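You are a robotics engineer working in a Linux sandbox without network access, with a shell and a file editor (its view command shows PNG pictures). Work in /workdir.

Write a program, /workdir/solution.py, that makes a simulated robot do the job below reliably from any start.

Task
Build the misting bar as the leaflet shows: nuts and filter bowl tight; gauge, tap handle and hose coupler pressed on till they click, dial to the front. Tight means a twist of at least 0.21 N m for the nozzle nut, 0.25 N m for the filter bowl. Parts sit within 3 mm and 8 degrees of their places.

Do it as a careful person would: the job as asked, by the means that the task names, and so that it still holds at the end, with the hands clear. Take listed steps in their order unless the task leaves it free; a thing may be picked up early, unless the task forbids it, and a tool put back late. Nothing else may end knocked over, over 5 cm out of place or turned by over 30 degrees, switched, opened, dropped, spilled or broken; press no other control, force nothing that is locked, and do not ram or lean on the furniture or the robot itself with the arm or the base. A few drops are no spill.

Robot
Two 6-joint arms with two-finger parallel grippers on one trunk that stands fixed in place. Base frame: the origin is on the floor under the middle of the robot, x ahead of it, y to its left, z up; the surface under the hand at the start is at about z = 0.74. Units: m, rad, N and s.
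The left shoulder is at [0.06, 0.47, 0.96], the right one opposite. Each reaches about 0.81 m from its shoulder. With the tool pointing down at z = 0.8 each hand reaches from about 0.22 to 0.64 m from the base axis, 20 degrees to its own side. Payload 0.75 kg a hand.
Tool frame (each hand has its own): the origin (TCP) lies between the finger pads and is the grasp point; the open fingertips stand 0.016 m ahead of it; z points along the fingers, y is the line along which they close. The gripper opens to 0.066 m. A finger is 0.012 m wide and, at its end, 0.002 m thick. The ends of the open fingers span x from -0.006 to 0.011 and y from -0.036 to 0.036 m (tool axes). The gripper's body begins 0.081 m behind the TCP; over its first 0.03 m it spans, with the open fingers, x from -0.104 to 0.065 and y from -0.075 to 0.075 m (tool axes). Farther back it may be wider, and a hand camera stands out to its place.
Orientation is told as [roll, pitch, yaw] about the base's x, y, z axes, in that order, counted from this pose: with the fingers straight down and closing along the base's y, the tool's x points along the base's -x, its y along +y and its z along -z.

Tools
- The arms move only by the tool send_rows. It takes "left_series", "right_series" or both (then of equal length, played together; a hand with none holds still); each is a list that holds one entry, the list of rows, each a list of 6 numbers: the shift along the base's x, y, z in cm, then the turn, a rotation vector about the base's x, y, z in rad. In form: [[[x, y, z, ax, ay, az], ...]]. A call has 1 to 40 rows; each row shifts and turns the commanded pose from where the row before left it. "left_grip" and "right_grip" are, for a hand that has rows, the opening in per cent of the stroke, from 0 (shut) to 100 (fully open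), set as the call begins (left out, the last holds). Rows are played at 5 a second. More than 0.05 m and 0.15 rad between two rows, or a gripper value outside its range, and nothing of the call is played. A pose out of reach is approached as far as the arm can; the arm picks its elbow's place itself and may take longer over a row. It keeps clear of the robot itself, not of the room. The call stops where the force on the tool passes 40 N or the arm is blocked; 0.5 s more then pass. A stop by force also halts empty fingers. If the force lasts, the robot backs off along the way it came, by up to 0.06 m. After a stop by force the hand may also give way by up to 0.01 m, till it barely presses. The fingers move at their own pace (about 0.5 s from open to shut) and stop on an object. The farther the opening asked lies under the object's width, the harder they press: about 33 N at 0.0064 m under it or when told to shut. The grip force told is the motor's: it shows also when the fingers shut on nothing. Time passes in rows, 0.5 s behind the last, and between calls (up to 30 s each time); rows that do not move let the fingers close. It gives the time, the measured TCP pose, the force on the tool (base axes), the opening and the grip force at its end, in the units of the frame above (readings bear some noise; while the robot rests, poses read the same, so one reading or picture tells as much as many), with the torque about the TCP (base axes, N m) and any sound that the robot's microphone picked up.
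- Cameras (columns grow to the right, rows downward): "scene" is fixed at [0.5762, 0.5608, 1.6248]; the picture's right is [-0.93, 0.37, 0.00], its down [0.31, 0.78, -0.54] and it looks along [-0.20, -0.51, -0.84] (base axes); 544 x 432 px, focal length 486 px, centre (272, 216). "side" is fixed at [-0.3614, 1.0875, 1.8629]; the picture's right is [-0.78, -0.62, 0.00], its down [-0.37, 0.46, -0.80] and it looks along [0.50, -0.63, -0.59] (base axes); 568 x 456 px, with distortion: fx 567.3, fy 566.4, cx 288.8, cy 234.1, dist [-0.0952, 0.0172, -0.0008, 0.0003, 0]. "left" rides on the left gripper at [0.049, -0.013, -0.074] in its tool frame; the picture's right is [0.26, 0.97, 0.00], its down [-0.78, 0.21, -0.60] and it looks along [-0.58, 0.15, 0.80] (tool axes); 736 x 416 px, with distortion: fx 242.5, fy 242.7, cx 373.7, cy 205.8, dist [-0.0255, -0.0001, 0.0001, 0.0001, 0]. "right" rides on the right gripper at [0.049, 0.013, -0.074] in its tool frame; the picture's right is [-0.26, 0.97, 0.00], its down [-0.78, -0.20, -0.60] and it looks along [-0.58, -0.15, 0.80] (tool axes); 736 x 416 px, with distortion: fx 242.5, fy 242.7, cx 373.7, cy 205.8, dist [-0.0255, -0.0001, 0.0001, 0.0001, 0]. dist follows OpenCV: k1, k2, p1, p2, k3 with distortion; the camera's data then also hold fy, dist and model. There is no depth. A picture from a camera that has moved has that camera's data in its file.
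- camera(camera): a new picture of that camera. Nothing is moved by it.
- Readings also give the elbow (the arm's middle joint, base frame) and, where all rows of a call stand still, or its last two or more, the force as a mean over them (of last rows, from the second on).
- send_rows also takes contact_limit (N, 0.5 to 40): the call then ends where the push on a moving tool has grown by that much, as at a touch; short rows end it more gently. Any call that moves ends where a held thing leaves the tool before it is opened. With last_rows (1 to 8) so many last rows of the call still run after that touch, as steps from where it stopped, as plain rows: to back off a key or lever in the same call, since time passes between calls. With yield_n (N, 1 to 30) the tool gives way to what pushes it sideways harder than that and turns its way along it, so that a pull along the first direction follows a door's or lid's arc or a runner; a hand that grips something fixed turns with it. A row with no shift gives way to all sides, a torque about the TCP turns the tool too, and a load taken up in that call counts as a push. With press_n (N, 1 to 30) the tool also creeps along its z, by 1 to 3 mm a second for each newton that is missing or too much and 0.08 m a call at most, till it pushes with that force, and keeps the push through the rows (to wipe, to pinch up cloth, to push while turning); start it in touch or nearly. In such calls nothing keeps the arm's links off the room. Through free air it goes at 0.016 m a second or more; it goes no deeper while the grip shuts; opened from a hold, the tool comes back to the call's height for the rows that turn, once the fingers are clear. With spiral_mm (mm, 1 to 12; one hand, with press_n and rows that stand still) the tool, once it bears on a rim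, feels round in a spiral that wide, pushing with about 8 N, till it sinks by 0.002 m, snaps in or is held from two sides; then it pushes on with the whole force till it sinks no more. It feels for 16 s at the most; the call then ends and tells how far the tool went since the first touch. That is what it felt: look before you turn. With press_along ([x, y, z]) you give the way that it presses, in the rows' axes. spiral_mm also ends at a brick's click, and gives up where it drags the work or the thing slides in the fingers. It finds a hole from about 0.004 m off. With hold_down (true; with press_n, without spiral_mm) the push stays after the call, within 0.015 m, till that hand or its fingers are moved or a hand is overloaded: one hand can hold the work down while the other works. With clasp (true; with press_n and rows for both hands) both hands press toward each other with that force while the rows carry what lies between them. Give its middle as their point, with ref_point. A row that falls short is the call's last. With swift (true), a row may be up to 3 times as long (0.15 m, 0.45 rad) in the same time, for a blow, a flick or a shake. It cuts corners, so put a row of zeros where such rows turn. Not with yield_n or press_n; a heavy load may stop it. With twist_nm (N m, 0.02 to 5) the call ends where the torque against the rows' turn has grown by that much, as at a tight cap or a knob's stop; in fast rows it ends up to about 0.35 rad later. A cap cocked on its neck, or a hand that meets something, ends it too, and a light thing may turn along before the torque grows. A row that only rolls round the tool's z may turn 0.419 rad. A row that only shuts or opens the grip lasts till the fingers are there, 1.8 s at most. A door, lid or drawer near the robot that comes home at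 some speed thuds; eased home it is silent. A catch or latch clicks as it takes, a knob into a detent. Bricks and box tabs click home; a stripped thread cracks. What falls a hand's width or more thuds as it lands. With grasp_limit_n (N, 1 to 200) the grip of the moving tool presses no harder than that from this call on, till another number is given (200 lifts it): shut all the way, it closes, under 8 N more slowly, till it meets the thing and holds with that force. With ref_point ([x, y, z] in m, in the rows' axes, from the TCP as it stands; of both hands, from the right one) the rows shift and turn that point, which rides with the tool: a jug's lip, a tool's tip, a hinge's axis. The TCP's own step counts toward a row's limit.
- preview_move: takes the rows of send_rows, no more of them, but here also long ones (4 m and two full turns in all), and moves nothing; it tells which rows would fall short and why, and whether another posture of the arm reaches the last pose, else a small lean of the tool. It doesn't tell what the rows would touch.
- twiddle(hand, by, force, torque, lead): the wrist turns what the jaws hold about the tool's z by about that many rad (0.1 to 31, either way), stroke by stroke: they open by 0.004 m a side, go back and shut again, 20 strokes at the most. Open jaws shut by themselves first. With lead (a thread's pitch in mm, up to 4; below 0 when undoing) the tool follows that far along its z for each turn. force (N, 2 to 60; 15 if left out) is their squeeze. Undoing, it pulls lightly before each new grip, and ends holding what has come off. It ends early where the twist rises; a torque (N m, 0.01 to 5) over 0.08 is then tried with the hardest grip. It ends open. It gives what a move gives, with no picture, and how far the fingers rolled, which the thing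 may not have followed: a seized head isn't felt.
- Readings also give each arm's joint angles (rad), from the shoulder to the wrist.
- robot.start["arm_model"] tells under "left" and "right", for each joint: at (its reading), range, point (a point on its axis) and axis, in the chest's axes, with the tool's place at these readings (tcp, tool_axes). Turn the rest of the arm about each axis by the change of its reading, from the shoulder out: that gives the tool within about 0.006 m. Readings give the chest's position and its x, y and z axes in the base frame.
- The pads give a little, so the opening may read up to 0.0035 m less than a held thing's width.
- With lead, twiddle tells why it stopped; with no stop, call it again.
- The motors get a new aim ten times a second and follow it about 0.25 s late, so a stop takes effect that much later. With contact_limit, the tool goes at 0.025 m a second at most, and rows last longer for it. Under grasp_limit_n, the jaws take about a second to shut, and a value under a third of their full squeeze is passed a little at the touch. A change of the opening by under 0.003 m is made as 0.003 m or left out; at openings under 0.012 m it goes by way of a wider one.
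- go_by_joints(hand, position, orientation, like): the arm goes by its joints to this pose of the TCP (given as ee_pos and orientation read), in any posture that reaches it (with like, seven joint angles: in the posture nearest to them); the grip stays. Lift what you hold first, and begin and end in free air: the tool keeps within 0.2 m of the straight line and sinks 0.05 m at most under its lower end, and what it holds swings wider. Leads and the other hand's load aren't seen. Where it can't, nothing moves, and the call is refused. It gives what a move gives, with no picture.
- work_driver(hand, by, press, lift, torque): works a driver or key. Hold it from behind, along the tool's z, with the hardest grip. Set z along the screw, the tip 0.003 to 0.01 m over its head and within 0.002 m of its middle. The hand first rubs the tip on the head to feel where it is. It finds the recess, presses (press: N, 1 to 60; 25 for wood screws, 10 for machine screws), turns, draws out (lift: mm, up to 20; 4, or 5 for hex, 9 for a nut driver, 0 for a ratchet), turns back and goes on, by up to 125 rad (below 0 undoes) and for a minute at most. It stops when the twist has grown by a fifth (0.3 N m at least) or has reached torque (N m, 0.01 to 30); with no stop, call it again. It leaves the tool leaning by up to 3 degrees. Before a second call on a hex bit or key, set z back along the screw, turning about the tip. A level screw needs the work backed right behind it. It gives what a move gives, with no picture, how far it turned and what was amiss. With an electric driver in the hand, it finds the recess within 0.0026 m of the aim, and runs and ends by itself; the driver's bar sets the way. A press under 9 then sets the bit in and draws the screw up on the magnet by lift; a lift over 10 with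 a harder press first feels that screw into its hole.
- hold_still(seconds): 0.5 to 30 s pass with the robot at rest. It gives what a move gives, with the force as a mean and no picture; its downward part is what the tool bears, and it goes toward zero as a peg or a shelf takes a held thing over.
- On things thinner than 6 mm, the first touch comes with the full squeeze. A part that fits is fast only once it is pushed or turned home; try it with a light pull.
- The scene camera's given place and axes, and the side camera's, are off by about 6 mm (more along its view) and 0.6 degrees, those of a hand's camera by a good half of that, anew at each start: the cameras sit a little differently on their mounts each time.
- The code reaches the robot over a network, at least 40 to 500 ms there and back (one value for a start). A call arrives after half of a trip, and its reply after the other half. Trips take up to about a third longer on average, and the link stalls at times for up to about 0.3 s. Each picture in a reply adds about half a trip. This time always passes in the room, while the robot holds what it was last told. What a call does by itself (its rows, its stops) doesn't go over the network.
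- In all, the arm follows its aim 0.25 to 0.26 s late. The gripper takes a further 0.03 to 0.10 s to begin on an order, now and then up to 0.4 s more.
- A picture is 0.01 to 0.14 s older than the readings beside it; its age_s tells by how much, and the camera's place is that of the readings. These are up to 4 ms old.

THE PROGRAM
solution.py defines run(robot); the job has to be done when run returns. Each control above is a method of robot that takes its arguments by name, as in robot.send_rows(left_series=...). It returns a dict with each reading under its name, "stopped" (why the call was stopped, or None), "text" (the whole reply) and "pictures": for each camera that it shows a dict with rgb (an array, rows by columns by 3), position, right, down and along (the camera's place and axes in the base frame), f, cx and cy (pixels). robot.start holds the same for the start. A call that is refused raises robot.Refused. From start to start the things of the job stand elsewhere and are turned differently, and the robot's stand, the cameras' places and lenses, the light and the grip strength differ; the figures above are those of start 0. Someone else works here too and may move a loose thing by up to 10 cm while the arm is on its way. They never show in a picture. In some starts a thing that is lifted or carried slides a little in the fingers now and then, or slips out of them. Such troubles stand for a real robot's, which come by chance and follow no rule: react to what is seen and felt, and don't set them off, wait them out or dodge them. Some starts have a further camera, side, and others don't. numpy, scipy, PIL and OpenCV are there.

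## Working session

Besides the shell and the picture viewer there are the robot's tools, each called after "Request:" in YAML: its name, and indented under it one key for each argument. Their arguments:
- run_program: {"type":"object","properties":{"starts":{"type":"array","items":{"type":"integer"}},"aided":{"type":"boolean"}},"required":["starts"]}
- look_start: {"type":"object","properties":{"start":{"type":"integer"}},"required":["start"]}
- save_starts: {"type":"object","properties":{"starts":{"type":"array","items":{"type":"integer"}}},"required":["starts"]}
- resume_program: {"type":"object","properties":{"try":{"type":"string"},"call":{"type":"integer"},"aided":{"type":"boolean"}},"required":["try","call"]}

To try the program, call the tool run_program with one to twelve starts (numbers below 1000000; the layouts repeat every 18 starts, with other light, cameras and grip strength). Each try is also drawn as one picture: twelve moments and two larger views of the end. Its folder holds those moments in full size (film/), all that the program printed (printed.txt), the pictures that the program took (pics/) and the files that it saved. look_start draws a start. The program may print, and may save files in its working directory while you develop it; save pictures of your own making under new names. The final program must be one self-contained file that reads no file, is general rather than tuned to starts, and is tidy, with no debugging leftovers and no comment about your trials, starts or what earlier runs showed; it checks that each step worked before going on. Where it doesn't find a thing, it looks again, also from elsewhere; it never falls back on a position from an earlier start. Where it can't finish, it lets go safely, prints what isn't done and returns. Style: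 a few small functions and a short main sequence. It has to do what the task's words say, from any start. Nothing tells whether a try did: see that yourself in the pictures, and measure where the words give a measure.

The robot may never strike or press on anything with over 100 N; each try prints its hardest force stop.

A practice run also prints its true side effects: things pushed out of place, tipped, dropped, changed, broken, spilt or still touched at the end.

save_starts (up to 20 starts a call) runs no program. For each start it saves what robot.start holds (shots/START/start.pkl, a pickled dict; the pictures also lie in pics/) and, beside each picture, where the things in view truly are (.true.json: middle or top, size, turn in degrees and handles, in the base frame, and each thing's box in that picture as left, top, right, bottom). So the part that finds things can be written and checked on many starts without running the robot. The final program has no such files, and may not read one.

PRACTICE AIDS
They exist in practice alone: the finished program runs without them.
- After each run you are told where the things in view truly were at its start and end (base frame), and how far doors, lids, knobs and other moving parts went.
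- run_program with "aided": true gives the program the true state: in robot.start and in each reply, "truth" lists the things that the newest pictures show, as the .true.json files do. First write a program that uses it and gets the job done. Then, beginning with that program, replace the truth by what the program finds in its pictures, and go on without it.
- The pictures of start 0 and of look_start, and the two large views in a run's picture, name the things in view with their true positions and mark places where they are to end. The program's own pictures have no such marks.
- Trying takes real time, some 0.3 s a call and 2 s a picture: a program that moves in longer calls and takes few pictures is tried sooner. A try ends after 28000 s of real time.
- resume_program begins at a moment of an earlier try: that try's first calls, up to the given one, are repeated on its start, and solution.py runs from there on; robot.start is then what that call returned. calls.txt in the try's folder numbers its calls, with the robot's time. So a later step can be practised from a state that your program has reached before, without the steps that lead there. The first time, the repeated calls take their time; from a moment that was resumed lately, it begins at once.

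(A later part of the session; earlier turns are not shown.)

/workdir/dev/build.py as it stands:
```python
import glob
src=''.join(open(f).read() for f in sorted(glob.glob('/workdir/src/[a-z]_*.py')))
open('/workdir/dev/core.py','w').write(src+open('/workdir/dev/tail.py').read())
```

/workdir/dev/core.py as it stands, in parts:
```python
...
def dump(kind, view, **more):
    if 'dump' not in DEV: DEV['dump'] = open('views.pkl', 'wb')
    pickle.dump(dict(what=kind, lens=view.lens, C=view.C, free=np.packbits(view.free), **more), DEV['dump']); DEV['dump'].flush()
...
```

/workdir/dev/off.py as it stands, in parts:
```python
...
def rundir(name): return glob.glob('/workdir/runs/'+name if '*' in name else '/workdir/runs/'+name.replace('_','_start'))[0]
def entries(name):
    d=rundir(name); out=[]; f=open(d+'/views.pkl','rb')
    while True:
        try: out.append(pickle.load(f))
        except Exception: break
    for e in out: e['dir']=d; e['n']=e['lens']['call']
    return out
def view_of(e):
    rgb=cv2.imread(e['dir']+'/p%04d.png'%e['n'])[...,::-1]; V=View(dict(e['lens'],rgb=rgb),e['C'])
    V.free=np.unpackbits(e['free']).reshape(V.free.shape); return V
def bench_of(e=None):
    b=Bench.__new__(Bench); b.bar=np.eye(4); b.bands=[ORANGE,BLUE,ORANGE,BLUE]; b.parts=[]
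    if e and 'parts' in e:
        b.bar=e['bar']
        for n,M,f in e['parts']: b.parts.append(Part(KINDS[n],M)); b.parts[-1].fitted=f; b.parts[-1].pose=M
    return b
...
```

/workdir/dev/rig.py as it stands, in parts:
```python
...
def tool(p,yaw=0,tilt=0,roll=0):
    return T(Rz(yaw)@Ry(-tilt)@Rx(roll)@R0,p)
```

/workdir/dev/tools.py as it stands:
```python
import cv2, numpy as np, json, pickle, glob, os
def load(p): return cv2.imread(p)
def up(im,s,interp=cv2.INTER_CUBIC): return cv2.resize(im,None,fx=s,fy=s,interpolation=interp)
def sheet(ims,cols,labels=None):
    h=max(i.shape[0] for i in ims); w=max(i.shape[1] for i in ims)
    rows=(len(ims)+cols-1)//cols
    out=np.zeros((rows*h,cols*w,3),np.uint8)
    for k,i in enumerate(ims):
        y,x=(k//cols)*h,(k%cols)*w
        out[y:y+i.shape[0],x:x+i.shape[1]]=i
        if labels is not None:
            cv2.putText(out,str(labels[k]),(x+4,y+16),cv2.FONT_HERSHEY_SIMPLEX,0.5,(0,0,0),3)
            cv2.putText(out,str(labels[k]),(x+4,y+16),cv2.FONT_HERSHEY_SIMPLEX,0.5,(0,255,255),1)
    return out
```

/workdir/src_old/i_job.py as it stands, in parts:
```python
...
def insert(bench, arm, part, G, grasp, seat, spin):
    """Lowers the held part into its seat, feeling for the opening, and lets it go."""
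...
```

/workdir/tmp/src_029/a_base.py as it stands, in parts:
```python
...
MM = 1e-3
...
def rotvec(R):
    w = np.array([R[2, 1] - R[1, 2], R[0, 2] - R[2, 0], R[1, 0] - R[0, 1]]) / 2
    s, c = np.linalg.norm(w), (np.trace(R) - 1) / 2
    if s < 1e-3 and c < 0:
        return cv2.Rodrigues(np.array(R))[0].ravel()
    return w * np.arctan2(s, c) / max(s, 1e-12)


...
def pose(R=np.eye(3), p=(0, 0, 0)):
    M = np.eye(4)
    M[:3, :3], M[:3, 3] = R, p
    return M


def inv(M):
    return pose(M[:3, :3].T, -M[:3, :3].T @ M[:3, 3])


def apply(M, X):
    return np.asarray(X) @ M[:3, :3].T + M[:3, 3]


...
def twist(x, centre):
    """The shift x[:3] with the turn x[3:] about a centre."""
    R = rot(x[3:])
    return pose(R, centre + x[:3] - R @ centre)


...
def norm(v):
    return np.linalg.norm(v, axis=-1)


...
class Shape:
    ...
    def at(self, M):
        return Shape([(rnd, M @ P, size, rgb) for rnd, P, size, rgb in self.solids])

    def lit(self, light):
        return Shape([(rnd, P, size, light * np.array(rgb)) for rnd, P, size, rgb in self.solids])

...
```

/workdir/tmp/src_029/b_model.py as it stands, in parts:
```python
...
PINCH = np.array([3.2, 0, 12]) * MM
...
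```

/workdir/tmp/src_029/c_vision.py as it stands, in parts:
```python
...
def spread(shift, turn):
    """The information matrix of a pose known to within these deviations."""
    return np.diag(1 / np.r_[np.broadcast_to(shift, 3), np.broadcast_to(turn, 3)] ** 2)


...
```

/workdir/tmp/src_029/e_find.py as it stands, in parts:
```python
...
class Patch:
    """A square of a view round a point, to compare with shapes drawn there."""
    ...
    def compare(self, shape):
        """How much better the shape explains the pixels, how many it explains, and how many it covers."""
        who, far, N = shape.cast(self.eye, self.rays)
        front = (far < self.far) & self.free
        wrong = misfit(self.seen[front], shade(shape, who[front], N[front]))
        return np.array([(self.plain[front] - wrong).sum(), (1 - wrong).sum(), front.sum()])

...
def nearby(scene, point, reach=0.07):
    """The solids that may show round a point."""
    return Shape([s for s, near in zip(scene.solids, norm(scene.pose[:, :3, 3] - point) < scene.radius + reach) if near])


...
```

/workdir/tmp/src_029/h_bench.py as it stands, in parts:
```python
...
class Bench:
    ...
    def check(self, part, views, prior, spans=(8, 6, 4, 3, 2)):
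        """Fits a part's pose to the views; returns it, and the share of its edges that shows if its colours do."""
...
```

```bash
cd /workdir; cat src/f_move.py src/g_plan.py src/h_bench.py
```

```text
# ---------------------------------------------------------------- moving an arm

REACH = 0.596
PLAY, PLAY_BY_LOAD = np.array([2.2, 2.2, 6.5, 2.3, 2.8, 1.8]) * 1e-3, np.array([0, 0.028, 0, 0, 0, 0])
SAG = np.array([0, 0.044, 0.025, 0.03, 0.03, 0])
STIFFNESS = np.array([350., 480., 300., 150., 150., 8.])
CRUISE = 0.17
TRUNK_FRONT, TRUNK_TOP = 0.165, 1.0


class Setback(Exception):
    """A move or a check did not come off; the step is begun again."""


def reading(reply, hand):
    roll, pitch, yaw = reply[hand + '_orientation']
    return pose(rz(yaw) @ ry(pitch) @ rx(roll) @ DOWN, reply[hand + '_ee_pos'])


def give(hand, q):
    """How far each joint sags from its aim, and how far it trails it through friction."""
    M, points, axes = forward(hand, q)
    masses = np.array([points[2], points[3], points[3] + 0.1 * M[:3, 2]])
    shares = np.array([[0, 0, 0], [.25, .25, .5], [0, .35, .65], [0, 0, 1], [0, 0, 1], [0, 0, 0]])
    load = (np.cross(shares @ masses - points, -UP) * axes).sum(1)
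    return SAG * load, PLAY + PLAY_BY_LOAD * np.abs(load)


def bearing(hand, q):
    """How far each joint's aim must lead for the fingertips to push straight down with one newton."""
    M, points, axes = forward(hand, q)
    return -np.cross(axes, apply(M, PINCH) - points)[:, 2] / STIFFNESS


def between(A, B, step, turn):
    """Evenly spaced poses after A up to B."""
    d = offset(B, A)
    n = int(max(norm(d[:3]) / step, norm(d[3:]) / turn)) + 1
    return [twist(d * k / n, A[:3, 3]) @ A for k in range(1, n + 1)]


class Arm:
    """One arm with its gripper and camera. Poses given to it are true poses on the bench."""

    def __init__(self, robot, hand):
        self.robot, self.hand, self.calibration = robot, hand, Calibration(hand)
        self.clicked, self.parked, self.taken_at = False, False, None
        self.note(robot.start)
        self.start_afresh()
        self.aim = pose(DOWN, self.aim[:3, 3])

    def note(self, reply):
        self.reply, self.read = reply, reading(reply, self.hand)
        self.width = reply[self.hand + '_grip_width']
        self.force = np.array(reply.get(self.hand + '_mean force', reply[self.hand + '_contact_force']))
        self.torque = np.array(reply[self.hand + '_ft_torque'])
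        self.clicked |= any(sound in str(reply.get('heard')) for sound in ('snap', 'click'))

    def start_afresh(self):
        """Takes the commanded pose to be the one that holds the hand where it is."""
        self.due, self.doubt = inverse(self.hand, self.read), 3.
        self.goal = self.read  # DEV
        self.aim = forward(self.hand, self.due - give(self.hand, self.due)[0])[0]

    @property
    def pose(self):
        return self.calibration.true(self.read)

    def wrist(self, M):
        """The wrist's place from the shoulder, in the bench's axes."""
        return M[:3, 3] - HAND * M[:3, 2] - apply(self.calibration.frames()[0], shoulder(self.hand))

    def strain(self, M):
        """How awkward a tool pose is for the arm; infinite where it cannot take it."""
        q, reach = self.calibration.joints(M), norm(self.wrist(M))
        room = np.minimum(q - JOINT_LOW, JOINT_HIGH - q).min()
        if reach > REACH or room < 0:
            return np.inf
        body = apply(inv(self.calibration.frames()[0]) @ M, PALM)
        if ((body[:, 0] < TRUNK_FRONT) & (body[:, 2] < TRUNK_TOP)).any():
            return np.inf
        return (max(reach - 0.56, 0) / 0.03) ** 2 + (max(0.3 - room, 0) / 0.2) ** 2 + 0.3 * q[3] ** 2 + 0.05 * q[5] ** 2

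    def within_reach(self, M):
        """The pose, drawn level toward the shoulder as far as needed."""
        w = self.wrist(M)
        most = np.sqrt(max(REACH ** 2 - w[2] ** 2, 0.01))
        return shifted(M, np.r_[w[:2] * min(most / norm(w[:2]) - 1, 0), 0])

    def rows_to(self, target, last, push):
        """Rows to a pose as the robot reads it, allowing for the joints' sag and friction."""
        start, rows = forward(self.hand, self.due)[0], []
        self.goal = target  # DEV
        way = [start] + between(start, target, 0.035, 0.125)
        if last and norm(offset(way[-1], way[-2])[:3]) > 12 * MM:
            way[-1:-1] = [twist(offset(way[-1], way[-2]) * t, way[-2][:3, 3]) @ way[-2] for t in (0.55, 0.85)]
        for M in way[1:]:
            q = inverse(self.hand, M)
            (sag, play), lead = give(self.hand, q), push * bearing(self.hand, q)
            self.due, trail = q, np.clip((q - self.due + 0.4 * lead) / (0.15 * play), -1, 1)
            aim = forward(self.hand, q - sag + trail * play + lead)[0]
            for step in between(self.aim, aim, 0.049, 0.148):
                d = offset(step, self.aim).round(4)
                self.aim = twist(d, self.aim[:3, 3]) @ self.aim
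                rows.append([float(v) for v in np.r_[(d[:3] * 100).round(2), d[3:]]])
        return rows

    def trim(self):
        """Makes later aims allow for what the hand has just missed its pose by."""
        self.doubt = 3 if 'out of reach' in self.reply['text'] else self.doubt + 0.08
        gain = self.doubt / (self.doubt + 1)
        self.doubt *= 1 - gain
        self.aim = twist(gain * offset(self.read, forward(self.hand, self.due)[0]), self.aim[:3, 3]) @ self.aim

    def attempt(self, *poses, opening=None, rest=0, push=0, **options):
        """Goes through the poses, pushing down with so many newtons; tells whether it was not stopped."""
        self.due, self.parked = inverse(self.hand, self.read), False
        rows = sum((self.rows_to(self.calibration.read(M), M is poses[-1], push) for M in poses), []) + [[0.] * 6] * rest
        if opening is not None:
            options[self.hand + '_grip'] = float(np.clip(opening / STROKE * 100, 0, 100))
        for first in range(0, len(rows), 40):
            self.note(self.robot.send_rows(**{self.hand + '_series': [rows[first:first + 40]]}, **options))
            trace(self, len(rows), push)  # DEV
            if self.reply['stopped'] or 'now the measured one' in self.reply['text']:
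                self.start_afresh()
                return False
        if poses and not push and self.force[2] < 4:
            self.trim()
        return True

    def move(self, *poses, **options):
        if not self.attempt(*poses, **options):
            raise Setback(f"the {self.hand} arm was stopped: {self.reply['stopped']}")

    def error(self, M, point=PINCH):
        now = self.pose
        return np.r_[apply(M, point) - apply(now, point), rotvec(M[:3, :3] @ now[:3, :3].T)]

    def settle(self, M, within=1.2 * MM, tries=4):
        """Goes to a pose in free air, again and again till the hand is there."""
        for _ in range(tries):
            self.move(M)
            d = self.error(M)
            if (norm(d[:3] * [1, 1, 0.4]) < within and norm(d[3:]) < 0.02) or self.force[2] > 9:
                break
        if norm(d[:3] * [1, 1, 0.6]) > 6 * MM:
            raise Setback(f'the {self.hand} hand does not get to its place')

    def sink(self, M, depth, step=3 * MM):
        """Goes down from a pose in steps till the hand meets something; returns the way that is left."""
        lowest = apply(M, PINCH)[2] - depth
        for down in np.r_[np.linspace(0, depth, int(depth / step) + 2)[1:], depth + MM, depth + 2 * MM]:
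            self.move(shifted(M, -UP * down), rest=2)
            lag = -self.error(shifted(M, -UP * down))[2]
            if self.force[2] > 7 or lag > 6 * MM or (self.force[2] > 4 and lag > 1.5 * MM):
                break
            if apply(self.pose, PINCH)[2] < lowest + 0.9 * MM:
                break
        return apply(self.pose, PINCH)[2] - lowest

    def rise(self, height):
        self.move(self.within_reach(shifted(self.pose, UP * height)), rest=1)

    def travel(self, M, **options):
        """Goes up, across and down to a pose."""
        ends = [self.within_reach(shifted(P, UP * max(CRUISE - P[2, 3], 0))) for P in (self.pose, M)]
        q0, q1 = (self.calibration.joints(P) for P in ends)
        n = int(max(norm(ends[1][:3, 3] - ends[0][:3, 3]) / 0.03, np.abs(q1 - q0).max() / 0.1)) + 2
        across = [self.within_reach(pose(self.calibration.true(forward(self.hand, q0 + t * (q1 - q0))[0])[:3, :3],
                                         (1 - t) * ends[0][:3, 3] + t * ends[1][:3, 3])) for t in np.linspace(0, 1, n)]
        self.move(*across, M, rest=1, **options)

    def park(self):
        if not self.parked:
            self.travel(self.calibration.true(pose(DOWN, [0.31, 0.55 * SIDE[self.hand], 1.03])), opening=STROKE)
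            self.parked = True

    def grip(self, opening):
        self.move(opening=opening, rest=2)

    def picture(self):
        return self.robot.camera(camera=self.hand)['pictures'][self.hand]

    def view(self, picture, read, opening):
        """A picture of the hand's camera as a view from where the calibration puts it."""
        view = View(picture, self.calibration.camera(read)[0])
        view.hide_fingers(self.calibration.mount, opening)
        return view

    def viewpoint(self, point, heading, tilt):
        """The tool pose that has a point in clear view, from a heading and with a forward tilt."""
        R = rz(heading * SIDE[self.hand]) @ ry(-tilt) @ DOWN
        sight = unit(np.array([-0.24, 0.08 * SIDE[self.hand], 0.96]))
        return self.within_reach(pose(R, point - R @ (sight * 0.27 + self.calibration.mount[:3, 3])))


# ---------------------------------------------------------------- choosing grasps

def clearance(M, opening, obstacles):
    """How far the hand keeps from the obstacles; its bulk counts as nearer than the fingertips."""
    tips = np.concatenate(both_fingers(FINGER_TIP, opening))
    bulk = np.concatenate(both_fingers(FINGER_ROOT, opening) + [PALM])
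    return min(obstacles.distance(apply(M, tips), 6 * MM), obstacles.distance(apply(M, bulk), 12 * MM) - 6 * MM)


def hand_cost(arm, M, opening, obstacles, way, width=None, limit=np.inf):
    """The cost of the hand's coming to a pose from `way` off it and closing to a width; past a limit only in part."""
    cost = arm.strain(M) + 1.5 * angle(M[:3, 2], -UP) ** 2
    if cost < limit:
        cost += 0.5 * arm.strain(shifted(M, way))
    if cost < limit:
        stages = [(shifted(M, t * way), opening) for t in (0, 0.5, 1)] + [(M, width)] * (width is not None)
        room = min(clearance(*stage, obstacles) for stage in stages)
        cost += ((6 * MM - room) / (3.5 * MM)) ** 2 if room > 0.3 * MM else np.inf
    return cost


def best_spin(arm, kind, M, grasp, obstacles, taking):
    """The cost of taking a part from a pose, or of putting it there, and that pose in its best spin."""
    best = np.inf, M
    for spun in M @ kind.spins:
        P = spun @ grasp.G
        if P[2, 2] < -0.4 and abs(P[2, 1]) < 0.3:
            P, way = (P, -0.04 * P[:3, 2]) if taking else (shifted(P, UP * 3 * MM), 0.04 * UP)
            cost = hand_cost(arm, P, grasp.opening, obstacles, way, grasp.width, best[0]) + 20 * P[2, 1] ** 2
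            best = (cost, spun) if cost < best[0] else best
    return best


def usable(arms, kind, M, obstacles, taking, among=None):
    """For each arm and grasp that will do at a pose of the part, the cost and the pose in its best spin."""
    pairs = among if among is not None else [(arm, grasp) for arm in arms for grasp in kind.grasps]
    costs = {(arm, grasp): best_spin(arm, kind, M, grasp, obstacles, taking) for arm, grasp in pairs}
    return {pair: entry for pair, entry in costs.items() if entry[0] < np.inf}


def cheapest(takes, puts):
    """The cheapest (cost, arm, grasp, pose from, pose to) that both ends allow."""
    return min([(takes[pair][0] + puts[pair][0] + pair[1].price, *pair, takes[pair][1], puts[pair][1])
                for pair in takes if pair in puts], key=lambda move: move[0], default=(np.inf,))


def resting_places(kind, bench):
    """Poses in which a part may be set down: on free spots of the mat's front, or in its holder."""
    things, places = Shape(bench.scene().solids[2:]), []
    for middle in 0.15, 0, -0.15:
        spots = [np.array([x, middle + y, 0]) for x in (-0.16, -0.11) for y in (0, -0.04, 0.04)]
        room, spot = max(((things.distance(spot[None], 0.075), spot) for spot in spots), key=lambda entry: entry[0])
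        if room > kind.extent + 0.02:
            places += [pose(R, spot + UP * height - R @ kind.middle) for R, height in kind.stands]
    return places + kind.holders


def handiest(arms, poses, opening, obstacles):
    """The arm and the pose, of (price, pose) pairs, in which a hand best comes down on something."""
    options = [(price + hand_cost(arm, P, opening, obstacles, 0.03 * UP) + 0.3 * arm.parked, arm, P)
               for arm in arms for price, P in poses]
    cost, arm, P = min(options, key=lambda option: option[0])
    if cost == np.inf:
        raise Setback('no hand gets at the part')
    return arm, P


def strokes(arms, centre, opening, obstacles):
    """The arm, lean and range of yaws that turn a thing about its upright axis in the longest strokes."""
    options, yaws = [], np.arange(-2 * np.pi, 2 * np.pi, np.pi / 30)
    for arm in arms:
        for lean in np.r_[LEANS[:7], -LEANS[1:7]]:
            poses = [pinching(centre, lean, yaw) for yaw in yaws[:60]]
            fit = [hand_cost(arm, P, opening, obstacles, 0.02 * UP) - 1.5 * lean ** 2 < 3 for P in poses] * 2
            joints, first = [arm.calibration.joints(P) for P in poses] * 2, 0
            for k in range(len(yaws)):
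                if not fit[k] or not fit[k - 1] or np.abs(joints[k] - joints[k - 1]).max() > 0.6:
                    first = k
                elif yaws[k] - yaws[first] < 4.9:
                    options.append((np.log(yaws[k] - yaws[first] + 0.01) - 1.2 * abs(lean) - 0.2 * arm.parked,
                                    arm, lean, yaws[k], yaws[first]))
    if not options:
        raise Setback('no arm can turn the part')
    return max(options, key=lambda option: option[0])[1:]


# ---------------------------------------------------------------- what is known of the bench

class Part:
    def __init__(self, kind, M):
        self.kind, self.pose, self.fitted = kind, kind.levelled(M), False

    @property
    def middle(self):
        return apply(self.pose, self.kind.middle)

    def covers(self, points):
        return norm(points.mean(0) - self.middle) < 0.012 or self.kind.shape.at(self.pose).distance(points) < 0


def grounded(kind, M):
    """The pose let down, or raised, onto the open mat or table if it is nearly on it."""
    X = apply(M, kind.hull)
    gap = (X[:, 2] - ground(X)).min()
    bare = FIXTURES.cast(apply(M, kind.middle) + UP, -UP[None])[0][0] < 2
    return shifted(M, -UP * gap * (bare and abs(gap) < 4 * MM))


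def settled(kind, M):
    """The pose into which a part falls when it is let go on its foot's edge."""
    return grounded(kind, pose(rot(np.cross(M[:3, 2], UP)) @ M[:3, :3], M[:3, 3])) if M[2, 2] > 0.9 else M


class Bench:
    """The two arms, the manifold's pose and the parts that have been found."""

    def __init__(self, robot):
        self.arms = [Arm(robot, hand) for hand in SIDE]
        self.bar, self.bands, self.parts, self.in_doubt = np.eye(4), [WHITE] * 4, [], None

    def manifold(self, motion=np.eye(4)):
        return manifold(self.bands).at(motion @ self.bar)

    def things(self, but=None):
        shapes = [part.kind.shape.at(part.pose) for part in self.parts if part is not but]
        return Shape(sum((shape.solids for shape in shapes), [])) if shapes else None

    def scene(self, but=None):
        return FIXTURES + self.manifold() + self.things(but)

    def loose(self, kind):
        return [part for part in self.parts if part.kind is kind and not part.fitted]

    def use(self, arm):
        """Gets the other arm out of this one's way."""
        for other in self.arms:
            if other is not arm:
                other.park()

    def slide(self, motion):
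        """Moves the manifold, which is loose on the mat, with all that is on it."""
        self.bar = motion @ self.bar
        for part in self.parts:
            part.pose = motion @ part.pose if part.fitted else part.pose

    def match(self, view, centre, start):
        """A slide of the manifold, fitted to a view from a start, and the share and number of its edges then met."""
        self.slide(start)
        others = FIXTURES + self.things()
        motion, _, share, met = align([view], lambda v, m: v.edges(self.manifold(m), others), apply(start, centre),
                                      SLIDING, (16, 10, 6, 4, 3, 3))
        self.slide(inv(start))
        return motion @ start, share, met

    def track(self, view, centre):
        """Slides the manifold to where a view shows it; tells whether the view agrees with it then."""
        motion, share, met = self.match(view, centre, np.eye(4))
        if share < 0.35 and met > 130 * share:
            starts = rough_slides(view, view.edges(self.manifold(), FIXTURES + self.things()), centre)
            motion, share, met = max([(motion, share, met)] + [self.match(view, centre, start) for start in starts],
                                     key=lambda fit: fit[1] * fit[2])
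            log('   regain', fmt(apply(motion, centre) - centre), '%.2f' % share, met)  # DEV
        if share > 0.45 and met > 60:
            self.slide(motion)
        self.seen = share, met  # DEV
        return share > 0.3 or met <= 130 * share

    def look(self, arm):
        """A new view from a hand; the manifold's pose and the arm's calibration follow it."""
        view = arm.view(arm.picture(), arm.read, arm.width)
        centre = apply(self.bar, [0, np.clip(arm.pose[1, 3], -0.2, 0.2), 0.03])
        found = self.track(view, centre)
        arm.calibration.place(view, arm.read, FIXTURES + self.manifold(), self.things())
        note_look(self, arm, view, *self.seen)  # DEV
        if not found and norm(arm.pose[:3, 3] - centre) < 0.1:
            raise Setback('the manifold is not where it was seen')
        return view

    def survey(self, arm):
        """Calibrates an arm and its camera on five views of its side of the bench."""
        side, shots = SIDE[arm.hand], []
        self.use(arm)
        for x, y, heading, tilt in ((-.05, .12, -.5, -.15), (-.12, .33, .6, -.1), (.03, .35, -.6, .1),
                                    (-.06, .42, -1.3, 0), (-.06, .3, 1.4, 0)):
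            arm.travel(arm.viewpoint(np.array([x, y * side, 0]), heading, tilt), opening=STROKE)
            shots.append((arm.picture(), arm.read, arm.width))
            if not arm.calibration.sightings:
                arm.calibration.place(arm.view(*shots[-1]), arm.read, self.scene())
        arm.calibration = Calibration(arm.hand)
        arm.calibration.mount = find_mount([View(shot[0], None) for shot in shots], arm.width, MOUNT[arm.hand])
        views = {}
        for k, shot in 2 * list(enumerate(shots)):
            view = arm.view(*shot)
            if k not in views and arm.calibration.place(view, shot[1], self.scene()):
                views[k] = view
        log('survey', arm.hand, fmt([v.share for v in views.values()], 1, 2), np.degrees(arm.calibration.x[:6]).round(1))  # DEV
        if len(views) < 3:
            raise Setback(f'the {arm.hand} camera does not make out the bench')
        return list(views.values())

    def read_band(self, y, views):
        """The colour of an outlet's band, which tells the nozzle that goes there."""
        def likeness(rgb):
            band = Shape(turned(rgb, (39.1, 27.8), (46.1, 27.8), at=(0, y, 0))).at(self.bar)
            return sum(Patch(v, centre, 0.02, self.scene()).compare(band)[1] for v in seeing(views, centre))

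        centre = apply(self.bar, np.array([0, y, 42.6]) * MM)
        for _ in range(3):
            if max(map(likeness, NOZZLES)) > 30:
                return max(NOZZLES, key=likeness)
            views = self.inspect(centre)
        raise Setback("an outlet's band is not to be seen")

    def spot(self, kinds, views):
        """Takes the parts of these kinds that the views show, and that are not known yet, onto the list."""
        scene = self.scene()
        found = [entry for kind in kinds for entry in detect(kind, views, scene)]
        for merit, kind, M in sorted(found, key=lambda entry: -entry[0]):
            core = apply(M, (kind.hull + kind.middle) / 2)
            if self.manifold().distance(core) > -2 * MM and not any(part.covers(core) for part in self.parts):
                self.parts.append(Part(kind, grounded(kind, M)))
                log('found', kind.name, round(merit), show(self.parts[-1].pose))  # DEV

    def inspect(self, place):
        """Two views of a place on the bench, from different sides."""
        arm, views = self.arms[int(place[1] < 0)], []
        self.use(arm)
        for heading in -0.7, 0.5:
            poses = [arm.viewpoint(place, heading, tilt) for tilt in (0.05, -0.2, 0.3)]
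            arm.travel(next((M for M in poses if arm.strain(M) < np.inf), poses[0]), opening=STROKE)
            views.append(self.look(arm))
        return views

    def search(self, kind, near, count=1):
        """Looks all over the table, from a place outward, till so many loose parts of a kind are known."""
        places = [np.array([x, y, 0]) for y in (0.4, 0.14, -0.14, -0.4) for x in (-0.14, 0.06)]
        for place in sorted(places, key=lambda place: norm(place - near)):
            if len(self.loose(kind)) < count:
                self.spot([kind], self.inspect(place))

    def check(self, part, views, prior, spans=(8, 6, 4, 3, 2)):
        """Fits a part's pose to the views; returns it, and the share of its edges that shows if its colours do."""
        kind, scene = part.kind, nearby(self.scene(part), part.middle)
        light = np.mean([Patch(v, part.middle, 1.2 * kind.extent, scene).light(kind.shape.at(part.pose)) for v in views])
        M, share = refine(kind, part.pose, views, scene, prior, spans, light)
        gain, good, covered = sum(Patch(v, apply(M, kind.middle), 1.2 * kind.extent, scene)
                                  .compare(kind.shape.lit(light).at(M)) for v in views)
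        note_fit(part, M, views[-1], scene, share, gain / (covered + 5), good / (covered + 5))  # DEV
        gain, good = gain / (covered + 5), good / (covered + 5)
        return M, share * (share > max(0.3 - gain / 2, 0.12) and good > 0.35 and gain > -0.2)
```

```bash
cd /workdir; cat tmp/ih.py; cat tmp/p3.py; cat dev/off.py; cat mk.py; ls dev tmp | head -120
```

```text
import sys; sys.path.insert(0,'/workdir/dev')
from off import *
import re
def cases(name):
    E={e['n']:e for e in entries(name) if e['what']=='look'}; out=[]
    for l in open(rundir(name)+'/notes.txt'):
        if 'in hand' in l or 'show in the hand' in l:
            n=int(l.split()[0])
            if n in E: out.append((E[n],'SETBACK' in l))
    return out
if __name__=='__main__':
  rows=[]; ims=[]; names=[]
  for name in sys.argv[1].split(','):
    for e,bad in cases(name):
        V=view_of(e); b=bench_of(e); tool=V.C@inv(e['mount']); 
        part=min(b.parts,key=lambda p:norm(p.middle-apply(tool,PINCH)))
        axes=np.kron(np.eye(2),tool[:3,:3])
        slid = axes @ spread([3 * MM, 0.7 * MM, 3 * MM], [0.02, 0.2, 0.03]) @ axes.T
        firm = axes @ spread([1.5 * MM, 0.7 * MM, 1.5 * MM], 0.012) @ axes.T
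        got=[]; core.note_fit=lambda part,M,view,scene,share,gain,good: got.append((share,gain,good))
        fits=[b.check(part,[V],firm),b.check(part,[V],slid),b.check(part,[V],slid,(16,11,7,4,3,2))]
        k=max(range(3),key=lambda i:fits[i][1]+0.1*(i==0)); M=fits[k][0]
        d=offset(inv(tool)@M,inv(tool)@part.pose)
        print(name,e['n'],'BAD' if bad else '   ',part.kind.name[:13].ljust(13),k,'shown %.2f'%fits[k][1],' '.join('%.2f'%g[0] for g in got),'gain %.2f good %.2f'%got[k][1:],fmt(d[:3]),fmt(d[3:],n=0),flush=True)
        if fits[k][1]<float(sys.argv[2]) or bad:
            sc=nearby(b.scene(part),part.middle)
            ims.append(cv2.resize(picture_of(V,[V.edges(part.kind.shape.at(M),sc,0.02)[0]],2,(*V.pixels(apply(M,part.kind.middle)),80)),(260,260))); names.append('%s:%d %.2f'%(name[4:],e['n'],fits[k][1]))
  if ims: cv2.imwrite('/workdir/tmp/a.png',sheet(ims[:30],6,names[:30]))
import sys; sys.path.insert(0,'/workdir/dev')
from off import *
b=restored(sys.argv[1],int(sys.argv[2])); seat=leaflet(b.bands)[int(sys.argv[2])]; kind=seat.kind; goal=seat.at(b,seat.release)
desc=lambda pair,e:'%s l%.0f w%.0f c%.1f'%(pair[0].hand[0],np.degrees(np.arctan2(pair[1].G[0,2]+pair[1].G[1,2],-pair[1].G[2,2])),pair[1].width*1e3,e[0])
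top=lambda d:', '.join(desc(p,e) for p,e in sorted(d.items(),key=lambda t:t[1][0]) if p[1].price%1==0)[:420]
for part in b.loose(kind):
    ob=b.scene(part)+BEHIND; print(show(part.pose))
    takes=usable(b.arms,kind,part.pose,ob,True); print('takes',top(takes))
    puts=usable(b.arms,kind,goal,ob,False); print('puts',top(puts))
    res=[]
    for M in resting_places(kind,b):
        f=cheapest(takes,usable(None,kind,M,ob,False,takes)); s=cheapest(usable(None,kind,settled(kind,M),ob,True,puts),puts); res.append((min(f[0],99)+min(s[0],99),f[0],s[0],show(M)))
    print(len(res)); [print('  %.1f %.1f %.1f %s'%r) for r in sorted(res)[:3]]
import os,sys,pickle,glob,time,json
exec(open('/workdir/dev/build.py').read())
import core
from core import *
from tools import sheet,up
core.log=core.tlog=lambda *a:None
core.note_fit=lambda *a:None
def rundir(name): return glob.glob('/workdir/runs/'+name if '*' in name else '/workdir/runs/'+name.replace('_','_start'))[0]
def entries(name):
    d=rundir(name); out=[]; f=open(d+'/views.pkl','rb')
    while True:
        try: out.append(pickle.load(f))
        except Exception: break
    for e in out: e['dir']=d; e['n']=e['lens']['call']
    return out
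def view_of(e):
    rgb=cv2.imread(e['dir']+'/p%04d.png'%e['n'])[...,::-1]; V=View(dict(e['lens'],rgb=rgb),e['C'])
    V.free=np.unpackbits(e['free']).reshape(V.free.shape); return V
def bench_of(e=None):
    b=Bench.__new__(Bench); b.bar=np.eye(4); b.bands=[ORANGE,BLUE,ORANGE,BLUE]; b.parts=[]
    if e and 'parts' in e:
        b.bar=e['bar']
        for n,M,f in e['parts']: b.parts.append(Part(KINDS[n],M)); b.parts[-1].fitted=f; b.parts[-1].pose=M
    return b
def truth(start):
    f=sorted(glob.glob(f'/workdir/shots/{start%18}/**/*scene*.true.json',recursive=True))[0]; T=json.load(open(f))['things']
    m=T[0]; B=pose(rz(np.radians(m['yaw']+90)),(m['centre'][0],m['centre'][1],0.748))
    return [(t['name'],apply(inv(B),t['centre']),t['tilt']) for t in T[1:]]
class Fake:
    def __init__(s): s.start=pickle.load(open('/workdir/shots/4/start.pkl','rb'))
def restored(name,k):
    return restore(Fake(),rundir(name)+'/state_%02d.pkl'%k)[0]
"""mk.py final | mk.py dev [steps] [resume RUN K] [go]"""
import sys,glob,pickle,re
src=''.join(open(f).read() for f in sorted(glob.glob('/workdir/src/[a-z]_*.py')))
a=sys.argv[1:]
if a[0]=='final':
    out=''.join(l for l in src.splitlines(True) if not l.rstrip().endswith('# DEV'))
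else:
    steps=eval(a[1]) if len(a)>1 and a[1][0] in '[(r' and a[1]!='resume' else range(18); res=None
    if 'resume' in a:
        i=a.index('resume'); res=glob.glob(f'/workdir/runs/{a[i+1]}*/state_{int(a[i+2]):02d}.pkl')[0]
        print('resume',res.split('/')[-2],'call',pickle.load(open(res,'rb'))['n'])
    out=src+open('/workdir/dev/tail.py').read()+f'\nSTEPS={list(steps)}\nRESUME={res!r}\nGO_ON={"go" in a}\nAGAIN={"again" in a}\nSETBACKS={([int(x[2:]) for x in a if x.startswith("s=")]+[3])[0]}\n'
open('/workdir/solution.py','w').write(out); compile(out,'solution.py','exec'); print(len(out.splitlines()),'lines')
dev:
__pycache__
ba.py
build.py
cam.py
core.py
data.py
dv.py
ex.py
geo.py
kin.py
off.py
pm.py
rig.py
show.py
tail.py
tools.py
vis.py

tmp:
a.png
b.png
b1.py
ba1.pkl
ba2.pkl
ba3.pkl
bd.py
c1.py
d1.py
d2.py
d3.py
d4.py
d5.py
d6.py
ed.py
f1.pkl
f1.py
f2.py
f3.py
f4.py
f5.py
g1.pkl
g1.py
g2.pkl
ih.py
ih2.py
ih_new.txt
ih_old1.txt
ih_old2.txt
j1.py
j2.py
j3.py
jq.py
k1.pkl
k1.py
kd.pkl
l.py
l1.py
mt.py
mt2.py
n.sh
o1
o1.txt
o2
o2.txt
p1.pkl
p1.py
p2.pkl
p2.py
p3.py
p4.py
p5.py
pm1.py
pm2.py
probe_tail.py
r1.py
s.py
s2.npy
s2.py
s3.py
sim.py
sim2.py
src_029
sv.py
t1.py
t2.py
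t3.py
t4.py
t5.py
t6.py
tr.py
v.py
w.py
wb.py
```

```bash
cd /workdir; cat dev/tail.py; cat tmp/w.py; cat tmp/n.sh; for s in 37 38 39 41 43 44 45 46 47 50 52 53; do echo "== $s"; grep -h SETBACK runs/029_start$s/notes.txt | cut -c1-150 | head -12; done
```

```text
# ================================================================ DEV harness
import pickle, time, glob, traceback
np.set_printoptions(precision=4, suppress=True, linewidth=190)
DEV = dict(n=0, log=None, trace=None, pic=0, limit=1600, setbacks=0, t0=time.time(), cpu=0)
def fmt(a, k=1e3, n=1): return '[' + ' '.join(f'{v*k:.{n}f}' for v in np.ravel(a)) + ']'
def show(M): return fmt(M[:3, 3]) + ' tilt %.0f dir %.0f yaw %.0f' % (np.degrees(angle(M[:3, 2], UP)), np.degrees(np.arctan2(M[1, 2], M[0, 2])), np.degrees(np.arctan2(-M[0, 1], M[1, 1])))
def tlog(*a):
    if DEV['trace'] is None: DEV['trace'] = open('trace.txt', 'w')
    print(DEV['n'], *a, file=DEV['trace'], flush=True)
def log(*a):
    if DEV['log'] is None: DEV['log'] = open('notes.txt', 'w')
    print(DEV['n'], *a, file=DEV['log'], flush=True); tlog('##', *a)
def trace(arm, rows, push):
    r = arm.reply; P = arm.calibration.true(arm.goal)
    extra = ' | '.join(l for l in r['text'].split('\n') if not l.startswith(('clock', 'left_', 'right_', 'chest', 'left joints', 'right joints', 'stops so far', 'taken')))
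    tlog(arm.hand[0], rows, 'p%d' % push if push else '', 'e', fmt(arm.error(P)[:3]), fmt(arm.error(P)[3:], n=0), 'z %.1f' % (apply(arm.pose, PINCH)[2] * 1e3), 'w %.1f' % (arm.width * 1e3), 'F', fmt(arm.force, 1), 'T', fmt(arm.torque, 1, 2), extra[:200])
def note_look(bench, arm, view, share, met):
    dump('look', view, bar=bench.bar, parts=parts_of(bench), hand=arm.hand, read=arm.read, mount=arm.calibration.mount, width=arm.width)
    tlog('   look bar %.2f %d' % (share, met), fmt(bench.bar[:2, 3]), fmt(rotvec(bench.bar[:3, :3])[2]), 'cam %.2f' % view.share)
def picture_of(V, pts=(), s=2, roi=None):
    im = cv2.resize(np.clip(V.rgb[..., ::-1], 0, 255).astype(np.uint8), None, fx=s, fy=s, interpolation=cv2.INTER_CUBIC)
    for X, col in zip(pts, [(0, 255, 0), (255, 0, 255), (0, 255, 255)] * 9):
        for p in V.pixels(X): cv2.circle(im, tuple(np.round(((p + .5) * s - .5) * 8).astype(int).tolist()), 7, col, -1, cv2.LINE_AA, 3)
    if roi is not None:
        x, y, r = roi; im = cv2.getRectSubPix(im, (int(2 * r * s), int(2 * r * s)), (float(np.clip(x, r, 735 - r) * s), float(np.clip(y, r, 415 - r) * s)))
    return cv2.rotate(im, cv2.ROTATE_180)
def note_fit(part, M, view, scene, share, gain, good):
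    tlog('   fit', part.kind.name, 'share %.2f gain %.2f good %.2f' % (share, gain, good), fmt(offset(M, part.pose)[:3]), fmt(offset(M, part.pose)[3:], n=0))
    cv2.imwrite('v%04d.jpg' % DEV['n'], picture_of(view, [view.edges(part.kind.shape.at(M), scene, 0.02)[0]], 2, (*view.pixels(apply(M, part.kind.middle)), 100)))
class Abort(Exception): pass
def dump(kind, view, **more):
    if 'dump' not in DEV: DEV['dump'] = open('views.pkl', 'wb')
    pickle.dump(dict(what=kind, lens=view.lens, C=view.C, free=np.packbits(view.free), **more), DEV['dump']); DEV['dump'].flush()
def parts_of(bench): return [(p.kind.name, p.pose, p.fitted) for p in bench.parts]
def setback(trouble):
    log('SETBACK', trouble); DEV['setbacks'] += 1
    if DEV['setbacks'] > SETBACKS: raise Abort('setbacks')
class Counted:
    def __init__(s, robot): s._r = robot; s.start = robot.start; s.Refused = robot.Refused
    def __getattr__(s, name):
        f = getattr(s._r, name)
        def g(**kw):
            if DEV['n'] > DEV['limit']: raise Abort('call limit')
            r = f(**kw); DEV['n'] += 1
            for p in r.get('pictures', {}).values(): p['call'] = DEV['n']
            if name == 'camera': cv2.imwrite('p%04d.png' % DEV['n'], np.asarray(r['pictures'][kw['camera']]['rgb'])[..., ::-1], [cv2.IMWRITE_PNG_COMPRESSION, 1])
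            return r
        return g
KINDS = {k.name: k for k in (STRAINER, *NOZZLES.values(), NUT, RING, SCREEN, BOWL, GAUGE, HANDLE, COUPLER)}
def store(bench, k):
    pickle.dump(dict(k=k, n=DEV['n'], bar=bench.bar, bands=bench.bands, parts=[(p.kind.name, p.pose, p.fitted) for p in bench.parts],
                     arms=[({a: v for a, v in vars(arm).items() if a not in ('robot', 'reply', 'calibration')}, vars(arm.calibration)) for arm in bench.arms]), open('state_%02d.pkl' % k, 'wb'))
def restore(robot, file):
    d = pickle.load(open(file, 'rb')); bench = Bench(robot); bench.bar, bench.bands = d['bar'], d['bands']; DEV['n'] = d['n']; DEV['limit'] += d['n']
    for name, M, fitted in d['parts']:
        bench.parts.append(Part(KINDS[name], M)); bench.parts[-1].fitted = fitted
    for arm, (a, c) in zip(bench.arms, d['arms']): vars(arm).update(a); vars(arm.calibration).update(c)
    return bench, d['k']
def run(robot):
    robot = Counted(robot)
    try:
        bench, k0 = restore(robot, RESUME) if RESUME else (Bench(robot), 0)
        if not RESUME: persist(partial(prepare, bench), 3)
        log('bands', [NOZZLES[b].name for b in bench.bands], 'cpu %.0f' % time.process_time())
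        ok = True
        for k, seat in enumerate(leaflet(bench.bands)):
            if k in STEPS and (k >= k0 or AGAIN):
                store(bench, k); log('== STEP', k, seat.kind.name, 'real %.0f cpu %.0f' % (time.time() - DEV['t0'], time.process_time()))
                if not persist(partial(fit, bench, seat), 14):
                    log('FAILED', k); print('FAILED', k, seat.kind.name); ok = False
                    if not GO_ON: break
        store(bench, 18)
        persist(partial(finish, bench), 3)
        log('END', ok, 'real %.0f cpu %.0f' % (time.time() - DEV['t0'], time.process_time()))
    except Abort as e:
        log('ABORT', e, 'real %.0f cpu %.0f' % (time.time() - DEV['t0'], time.process_time())); print('ABORT', e)
    except Exception:
        log('CRASH', traceback.format_exc()); raise
"""w.py RUN start:n,start:n,... [cols] [w]  overlays from several starts"""
import sys,glob; sys.path.insert(0,'/workdir/dev')
from tools import *
ims=[];names=[]
for t in sys.argv[2].split(','):
    s,n=t.split(':'); fs=sorted(glob.glob(f'/workdir/runs/{sys.argv[1]}_start{s}/v*.jpg')); f=[f for f in fs if int(f[-8:-4])<=int(n)][-1]
    w=int(sys.argv[4]) if len(sys.argv)>4 else 300
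    ims.append(cv2.resize(load(f),(w,w),interpolation=cv2.INTER_AREA)); names.append(s+':'+f[-8:-4])
cv2.imwrite('/workdir/tmp/a.png',sheet(ims,int(sys.argv[3]) if len(sys.argv)>3 else 4,names))
#!/bin/bash
# n.sh RUN START from to
awk -v a=${3:-0} -v b=${4:-99999} '$1>=a && $1<=b' runs/$1_start$2/notes.txt | grep -v -e found -e turned -e 'in hand' -e survey | grep -v 'sighted.*True' | sed 's/ real.*//' | awk '{ if ($2=="sunk,") printf " %s", $4; else if ($2!="==") printf "\n%s", substr($0,1,150)}'; echo
== 37
== 38
187 SETBACK the blue nozzle has turned in the hand
225 SETBACK the blue nozzle did not stay as it was set down
== 39
251 SETBACK the blue nozzle does not go in
289 SETBACK the orange nozzle cannot be reached
296 SETBACK the orange nozzle cannot be reached
303 SETBACK the orange nozzle cannot be reached
310 SETBACK the orange nozzle cannot be reached
317 SETBACK the orange nozzle cannot be reached
324 SETBACK the orange nozzle cannot be reached
331 SETBACK the orange nozzle cannot be reached
338 SETBACK the orange nozzle cannot be reached
345 SETBACK the orange nozzle cannot be reached
352 SETBACK the orange nozzle cannot be reached
359 SETBACK the orange nozzle cannot be reached
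== 41
760 SETBACK the tap handle does not sit in its place
767 SETBACK the tap handle cannot be reached
774 SETBACK the tap handle cannot be reached
781 SETBACK the tap handle cannot be reached
788 SETBACK the tap handle cannot be reached
795 SETBACK the tap handle cannot be reached
802 SETBACK the tap handle cannot be reached
809 SETBACK the tap handle cannot be reached
816 SETBACK the tap handle cannot be reached
823 SETBACK the tap handle cannot be reached
830 SETBACK the tap handle cannot be reached
837 SETBACK the tap handle cannot be reached
== 43
121 SETBACK the orange nozzle is not where it was seen
814 SETBACK the tap handle is not where it was seen
== 44
866 SETBACK the tap handle does not go in
992 SETBACK the tap handle does not go in
== 45
== 46
916 SETBACK the tap handle does not go in
1043 SETBACK the tap handle does not go in
== 47
124 SETBACK the orange nozzle is not where it was seen
== 50
171 SETBACK the orange nozzle is not where it was seen
== 52
876 SETBACK the tap handle is not where it was seen
== 53
```

```bash
cd /workdir; for s in 37 38 39 41 43 44 45 46 47 50 52 53; do grep -h "in hand" runs/029_start$s/notes.txt | awk -v s=$s '{print s": "$0}'; done | awk '{ if ($6<0.5) print }' | cut -c1-120 | head -100; head -30 runs/029_start37/notes.txt
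```

```text
11 survey right [0.73 0.77 0.63 0.60 0.75] [-0.  -0.1 -0.3  2.5  0.6  1.1]
22 survey left [0.78 0.77 0.84 0.74 0.75] [-0.   0.1 -0.   0.1 -0.5 -1.1]
22 found filter bowl 836 [89.6 -319.1 0.1] tilt 0 dir -171 yaw -1
22 found nozzle nut 773 [87.4 406.4 0.0] tilt 0 dir -28 yaw -0
22 found sealing ring 640 [-29.9 -299.9 9.4] tilt 1 dir 20 yaw 41
22 found nozzle nut 570 [5.0 397.1 0.0] tilt 0 dir 158 yaw -0
22 found gauge 548 [-30.3 -385.0 3.7] tilt 0 dir 175 yaw -0
22 found nozzle nut 515 [-193.2 314.1 0.0] tilt 0 dir -24 yaw -0
22 found tap handle 440 [-133.8 -268.2 8.1] tilt 98 dir 59 yaw 59
22 found nozzle nut 440 [-163.0 423.2 0.0] tilt 0 dir -15 yaw -0
22 found filter screen 300 [69.6 -482.6 -7.5] tilt 0 dir -23 yaw -0
22 found tip strainer 250 [-170.0 376.1 0.0] tilt 0 dir -2 yaw 0
22 found tip strainer 236 [101.4 326.0 0.0] tilt 0 dir -139 yaw -0
22 found tip strainer 235 [97.3 255.0 0.0] tilt 0 dir -170 yaw -0
22 found tip strainer 223 [-142.0 316.9 0.0] tilt 0 dir -57 yaw 0
22 found orange nozzle 170 [17.3 318.9 0.0] tilt 0 dir -159 yaw 0
22 found blue nozzle 161 [-45.9 411.0 0.0] tilt 0 dir -132 yaw -0
22 found blue nozzle 142 [-85.9 251.9 0.0] tilt 0 dir -7 yaw -0
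22 found orange nozzle 134 [-23.9 310.1 0.0] tilt 0 dir 133 yaw 0
22 found hose coupler 96 [-114.8 -380.1 0.0] tilt 0 dir 98 yaw -0
22 bands ['orange nozzle', 'blue nozzle', 'orange nozzle', 'blue nozzle'] cpu 53
22 == STEP 0 tip strainer real 270 cpu 53
22 tip strainer direct left cost 0.0 lean 0 w [18.9] [-170.0 376.1 0.0] tilt 0 dir -2 yaw -30 -> [0.0 211.8 42.0] tilt 0 dir 0 yaw -30
33    in hand 0.48 [-0.1 0.0 0.0 -0.4 -1.5 0.0]
44    sunk, left [0.5]
47    sighted 0.76 True [0.5 -0.1 1.3 6.5 -4.4 0.0] z [41.2]
47 == STEP 1 tip strainer real 356 cpu 63
47 tip strainer direct left cost 0.1 lean 0 w [18.9] [-142.0 316.9 0.0] tilt 0 dir -57 yaw -60 -> [-0.2 153.9 42.0] tilt 0 dir 50 yaw -30
59    in hand 0.54 [-1.3 -0.1 -0.4 3.7 -73.4 0.3]
68    sunk, left [0.3]
```

```bash
cd /workdir; for s in 37 38 39 41 43 44 45 46 47 50 52 53; do echo "== $s"; awk '/direct|detour/{k=$2" "$3} /in hand/{print k": "$1,$4,$5,$6,$7,$8,$9,$10}' runs/029_start$s/notes.txt | awk '{s=$4+0; if (s<0.45) print}' | cut -c1-100 | head -14; done
```

```text
== 37
tap handle: 887 0.38 [-0.6 0.0 0.4 0.1 2.4 -8.4]
== 38
tap handle: 886 0.33 [-0.3 -0.3 -0.2 2.0 1.9 -4.8]
== 39
== 41
tap handle: 728 0.40 [-10.9 0.2 4.5 3.0 -485.0 -1.7]
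tap handle: 735 0.31 [-0.0 -0.1 -0.3 -0.1 1.0 0.9]
== 43
orange nozzle: 203 0.35 [-0.2 0.3 -1.1 21.4 -53.1 -12.8]
tap handle: 851 0.35 [-0.6 0.1 -1.3 -5.9 -1.6 6.9]
tap handle: 858 0.34 [0.0 -0.0 -0.1 -0.1 -0.2 0.9]
== 44
tap handle: 785 0.38 [0.0 0.0 -0.1 -1.8 1.8 1.6]
tap handle: 794 0.39 [0.0 -0.1 0.0 -3.3 2.3 -3.3]
tap handle: 803 0.38 [0.0 0.2 -0.1 -3.5 2.2 3.6]
tap handle: 811 0.38 [-0.1 -0.1 0.1 0.0 1.2 -0.7]
tap handle: 820 0.39 [0.1 0.1 -0.1 -1.1 0.3 1.4]
tap handle: 829 0.38 [-0.1 -0.1 0.1 3.0 -0.3 -1.4]
tap handle: 837 0.37 [0.0 0.1 -0.0 -1.9 0.9 0.6]
tap handle: 846 0.43 [-0.0 -0.1 0.1 2.0 0.5 -2.3]
tap handle: 851 0.37 [0.0 0.1 -0.1 -1.7 1.6 3.2]
tap handle: 860 0.38 [0.1 0.0 -0.1 -4.1 1.9 -0.2]
tap handle: 897 0.39 [-8.4 0.1 1.2 -9.5 -407.0 -8.3]
tap handle: 931 0.43 [0.0 0.0 -0.0 -1.1 0.6 -0.2]
tap handle: 940 0.43 [0.0 0.0 -0.0 -0.9 0.9 -1.9]
tap handle: 966 0.43 [0.0 0.0 -0.0 -0.5 1.0 -1.9]
== 45
tip strainer: 60 0.42 [-0.0 0.1 -0.6 -2.2 -1.0 0.5]
sealing ring: 647 0.44 [-2.4 0.3 -0.4 1.7 1.3 -0.3]
tap handle: 940 0.39 [-0.2 0.3 -1.1 -19.9 52.7 15.6]
tap handle: 946 0.39 [0.1 0.0 -0.0 -1.2 -0.2 2.3]
tap handle: 953 0.38 [-0.1 -0.0 0.2 -0.6 0.3 0.7]
tap handle: 960 0.39 [-0.0 -0.0 0.1 0.7 -0.3 -0.2]
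tap handle: 967 0.37 [-0.0 -0.0 0.1 -0.4 -0.3 0.4]
tap handle: 977 0.36 [-0.0 -0.0 0.0 0.5 -0.7 0.0]
tap handle: 985 0.39 [0.0 -0.0 0.0 0.7 -0.8 -0.3]
tap handle: 991 0.35 [-0.1 -0.0 0.1 0.3 -0.3 -0.1]
== 46
tap handle: 818 0.39 [-12.6 -0.1 3.2 6.7 -549.9 1.3]
tap handle: 821 0.39 [-0.0 -0.4 -0.2 2.2 0.1 -3.2]
tap handle: 829 0.40 [0.0 -0.1 -0.1 1.4 0.2 -2.4]
tap handle: 839 0.41 [0.0 -0.1 -0.0 1.4 0.5 -2.6]
tap handle: 846 0.41 [0.0 0.1 0.0 -1.9 0.6 0.3]
tap handle: 854 0.41 [-0.0 -0.0 -0.0 -0.0 0.5 -1.7]
tap handle: 863 0.40 [-0.0 0.1 0.1 -2.4 0.7 -0.1]
tap handle: 873 0.41 [0.0 0.0 0.0 -1.8 0.6 1.1]
tap handle: 881 0.42 [0.0 -0.0 -0.0 -0.3 0.7 -1.9]
tap handle: 891 0.43 [0.0 0.0 0.0 -0.7 0.8 -1.1]
tap handle: 901 0.42 [0.0 0.0 0.0 -0.8 0.9 -0.8]
tap handle: 910 0.41 [0.0 0.0 0.0 -1.1 1.0 -1.2]
tap handle: 944 0.39 [1.9 -0.1 0.7 -14.0 129.1 5.2]
tap handle: 954 0.37 [-8.2 0.3 1.1 -1.9 -419.2 -8.6]
== 47
tap handle: 814 0.36 [-0.6 -0.2 -0.2 -0.2 -0.4 1.7]
== 50
blue nozzle: 159 0.42 [0.2 0.1 -0.5 -0.4 1.9 0.2]
tap handle: 971 0.34 [-0.6 -0.2 -0.5 -2.8 0.8 -1.7]
== 52
tap handle: 940 0.40 [0.5 -0.2 -0.4 -1.3 0.1 -5.2]
== 53
tap handle: 972 0.30 [0.0 -0.2 -0.2 -4.6 0.7 0.8]
```

```bash
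cd /workdir; ls runs | sed 's/_start.*//' | uniq -c | tail -12; cat > tmp/ih3.py <<'E'
import sys; sys.path.insert(0,'/workdir/dev')
from off import *
def cases(name):
    E={e['n']:e for e in entries(name) if e['what']=='look'}; out=[]; first=False
    for l in open(rundir(name)+'/notes.txt'):
        if ' direct ' in l or ' detour ' in l: first=True; k=0
        if 'in hand' in l or 'show in the hand' in l:
            n=int(l.split()[0]); k+=1
            if n in E and k<=1: out.append(E[n])
    return out
def cands(e):
    V=view_of(e); b=bench_of(e); tool=V.C@inv(e['mount'])
    part=min(b.parts,key=lambda p:norm(p.middle-apply(tool,PINCH))); kind=part.kind; M0=part.pose.copy()
    axes=np.kron(np.eye(2),tool[:3,:3]); w=kind.wobble
    loose=spread([3*MM,.7*MM,3*MM],[2*w,.2,2*w]); firm=spread([1.5*MM,.7*MM,1.5*MM],w)
    scene=nearby(b.scene(part),part.middle); patch=Patch(V,part.middle,kind.extent+8*MM,scene)
    got=[]; core.note_fit=lambda part,M,view,scene,share,gain,good: got.append((share,gain,good))
    out=[]
    for prior,(x,z,t) in [(firm,(0,0,0)),(loose,(0,0,0))]+[(loose,s) for s in product((0,-5*MM,5*MM),(0,-5*MM,5*MM),(0,-.4,.4))][1:]:
        part.pose=tool@twist(np.array([x,0,z,0,t,0]),PINCH)@inv(tool)@M0
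        M,shown=b.check(part,[V],axes@prior@axes.T)
        light=patch.light(kind.shape.at(M0))
        D=inv(tool)@M@inv(M0)@tool
        out.append(dict(M=M,shown=shown,f=got[-1],c=patch.compare(kind.shape.lit(light).at(M)),d=np.r_[apply(D,PINCH)-PINCH,rotvec(D[:3,:3])]))
    return kind.name,M0,out
if __name__=='__main__':
    R={}
    for name in sys.argv[2].split(','):
        for e in cases(name):
            R[name,e['n']]=cands(e)
        print(name,flush=True)
    pickle.dump(R,open(sys.argv[1],'wb'))
E
cd tmp; (OMP_NUM_THREADS=1 timeout 560 python ih3.py ihA.pkl 029_37,029_38,029_39,029_41,029_43,029_44 > oA 2>&1 &) ; sleep 3;  OMP_NUM_THREADS=1 timeout 550 python ih3.py ihB.pkl 029_45,029_46,029_47,029_50,029_52,029_53,027_15; cat oA
```

```text
      1 018
      1 019
      1 020
      1 021
      9 022
      1 023
      4 024
      6 025
      3 026
      6 027
      8 028
     12 029
029_45
029_46
029_47
029_50
029_52
029_53
027_15
029_37
029_38
029_39
029_41
029_43
029_44
```

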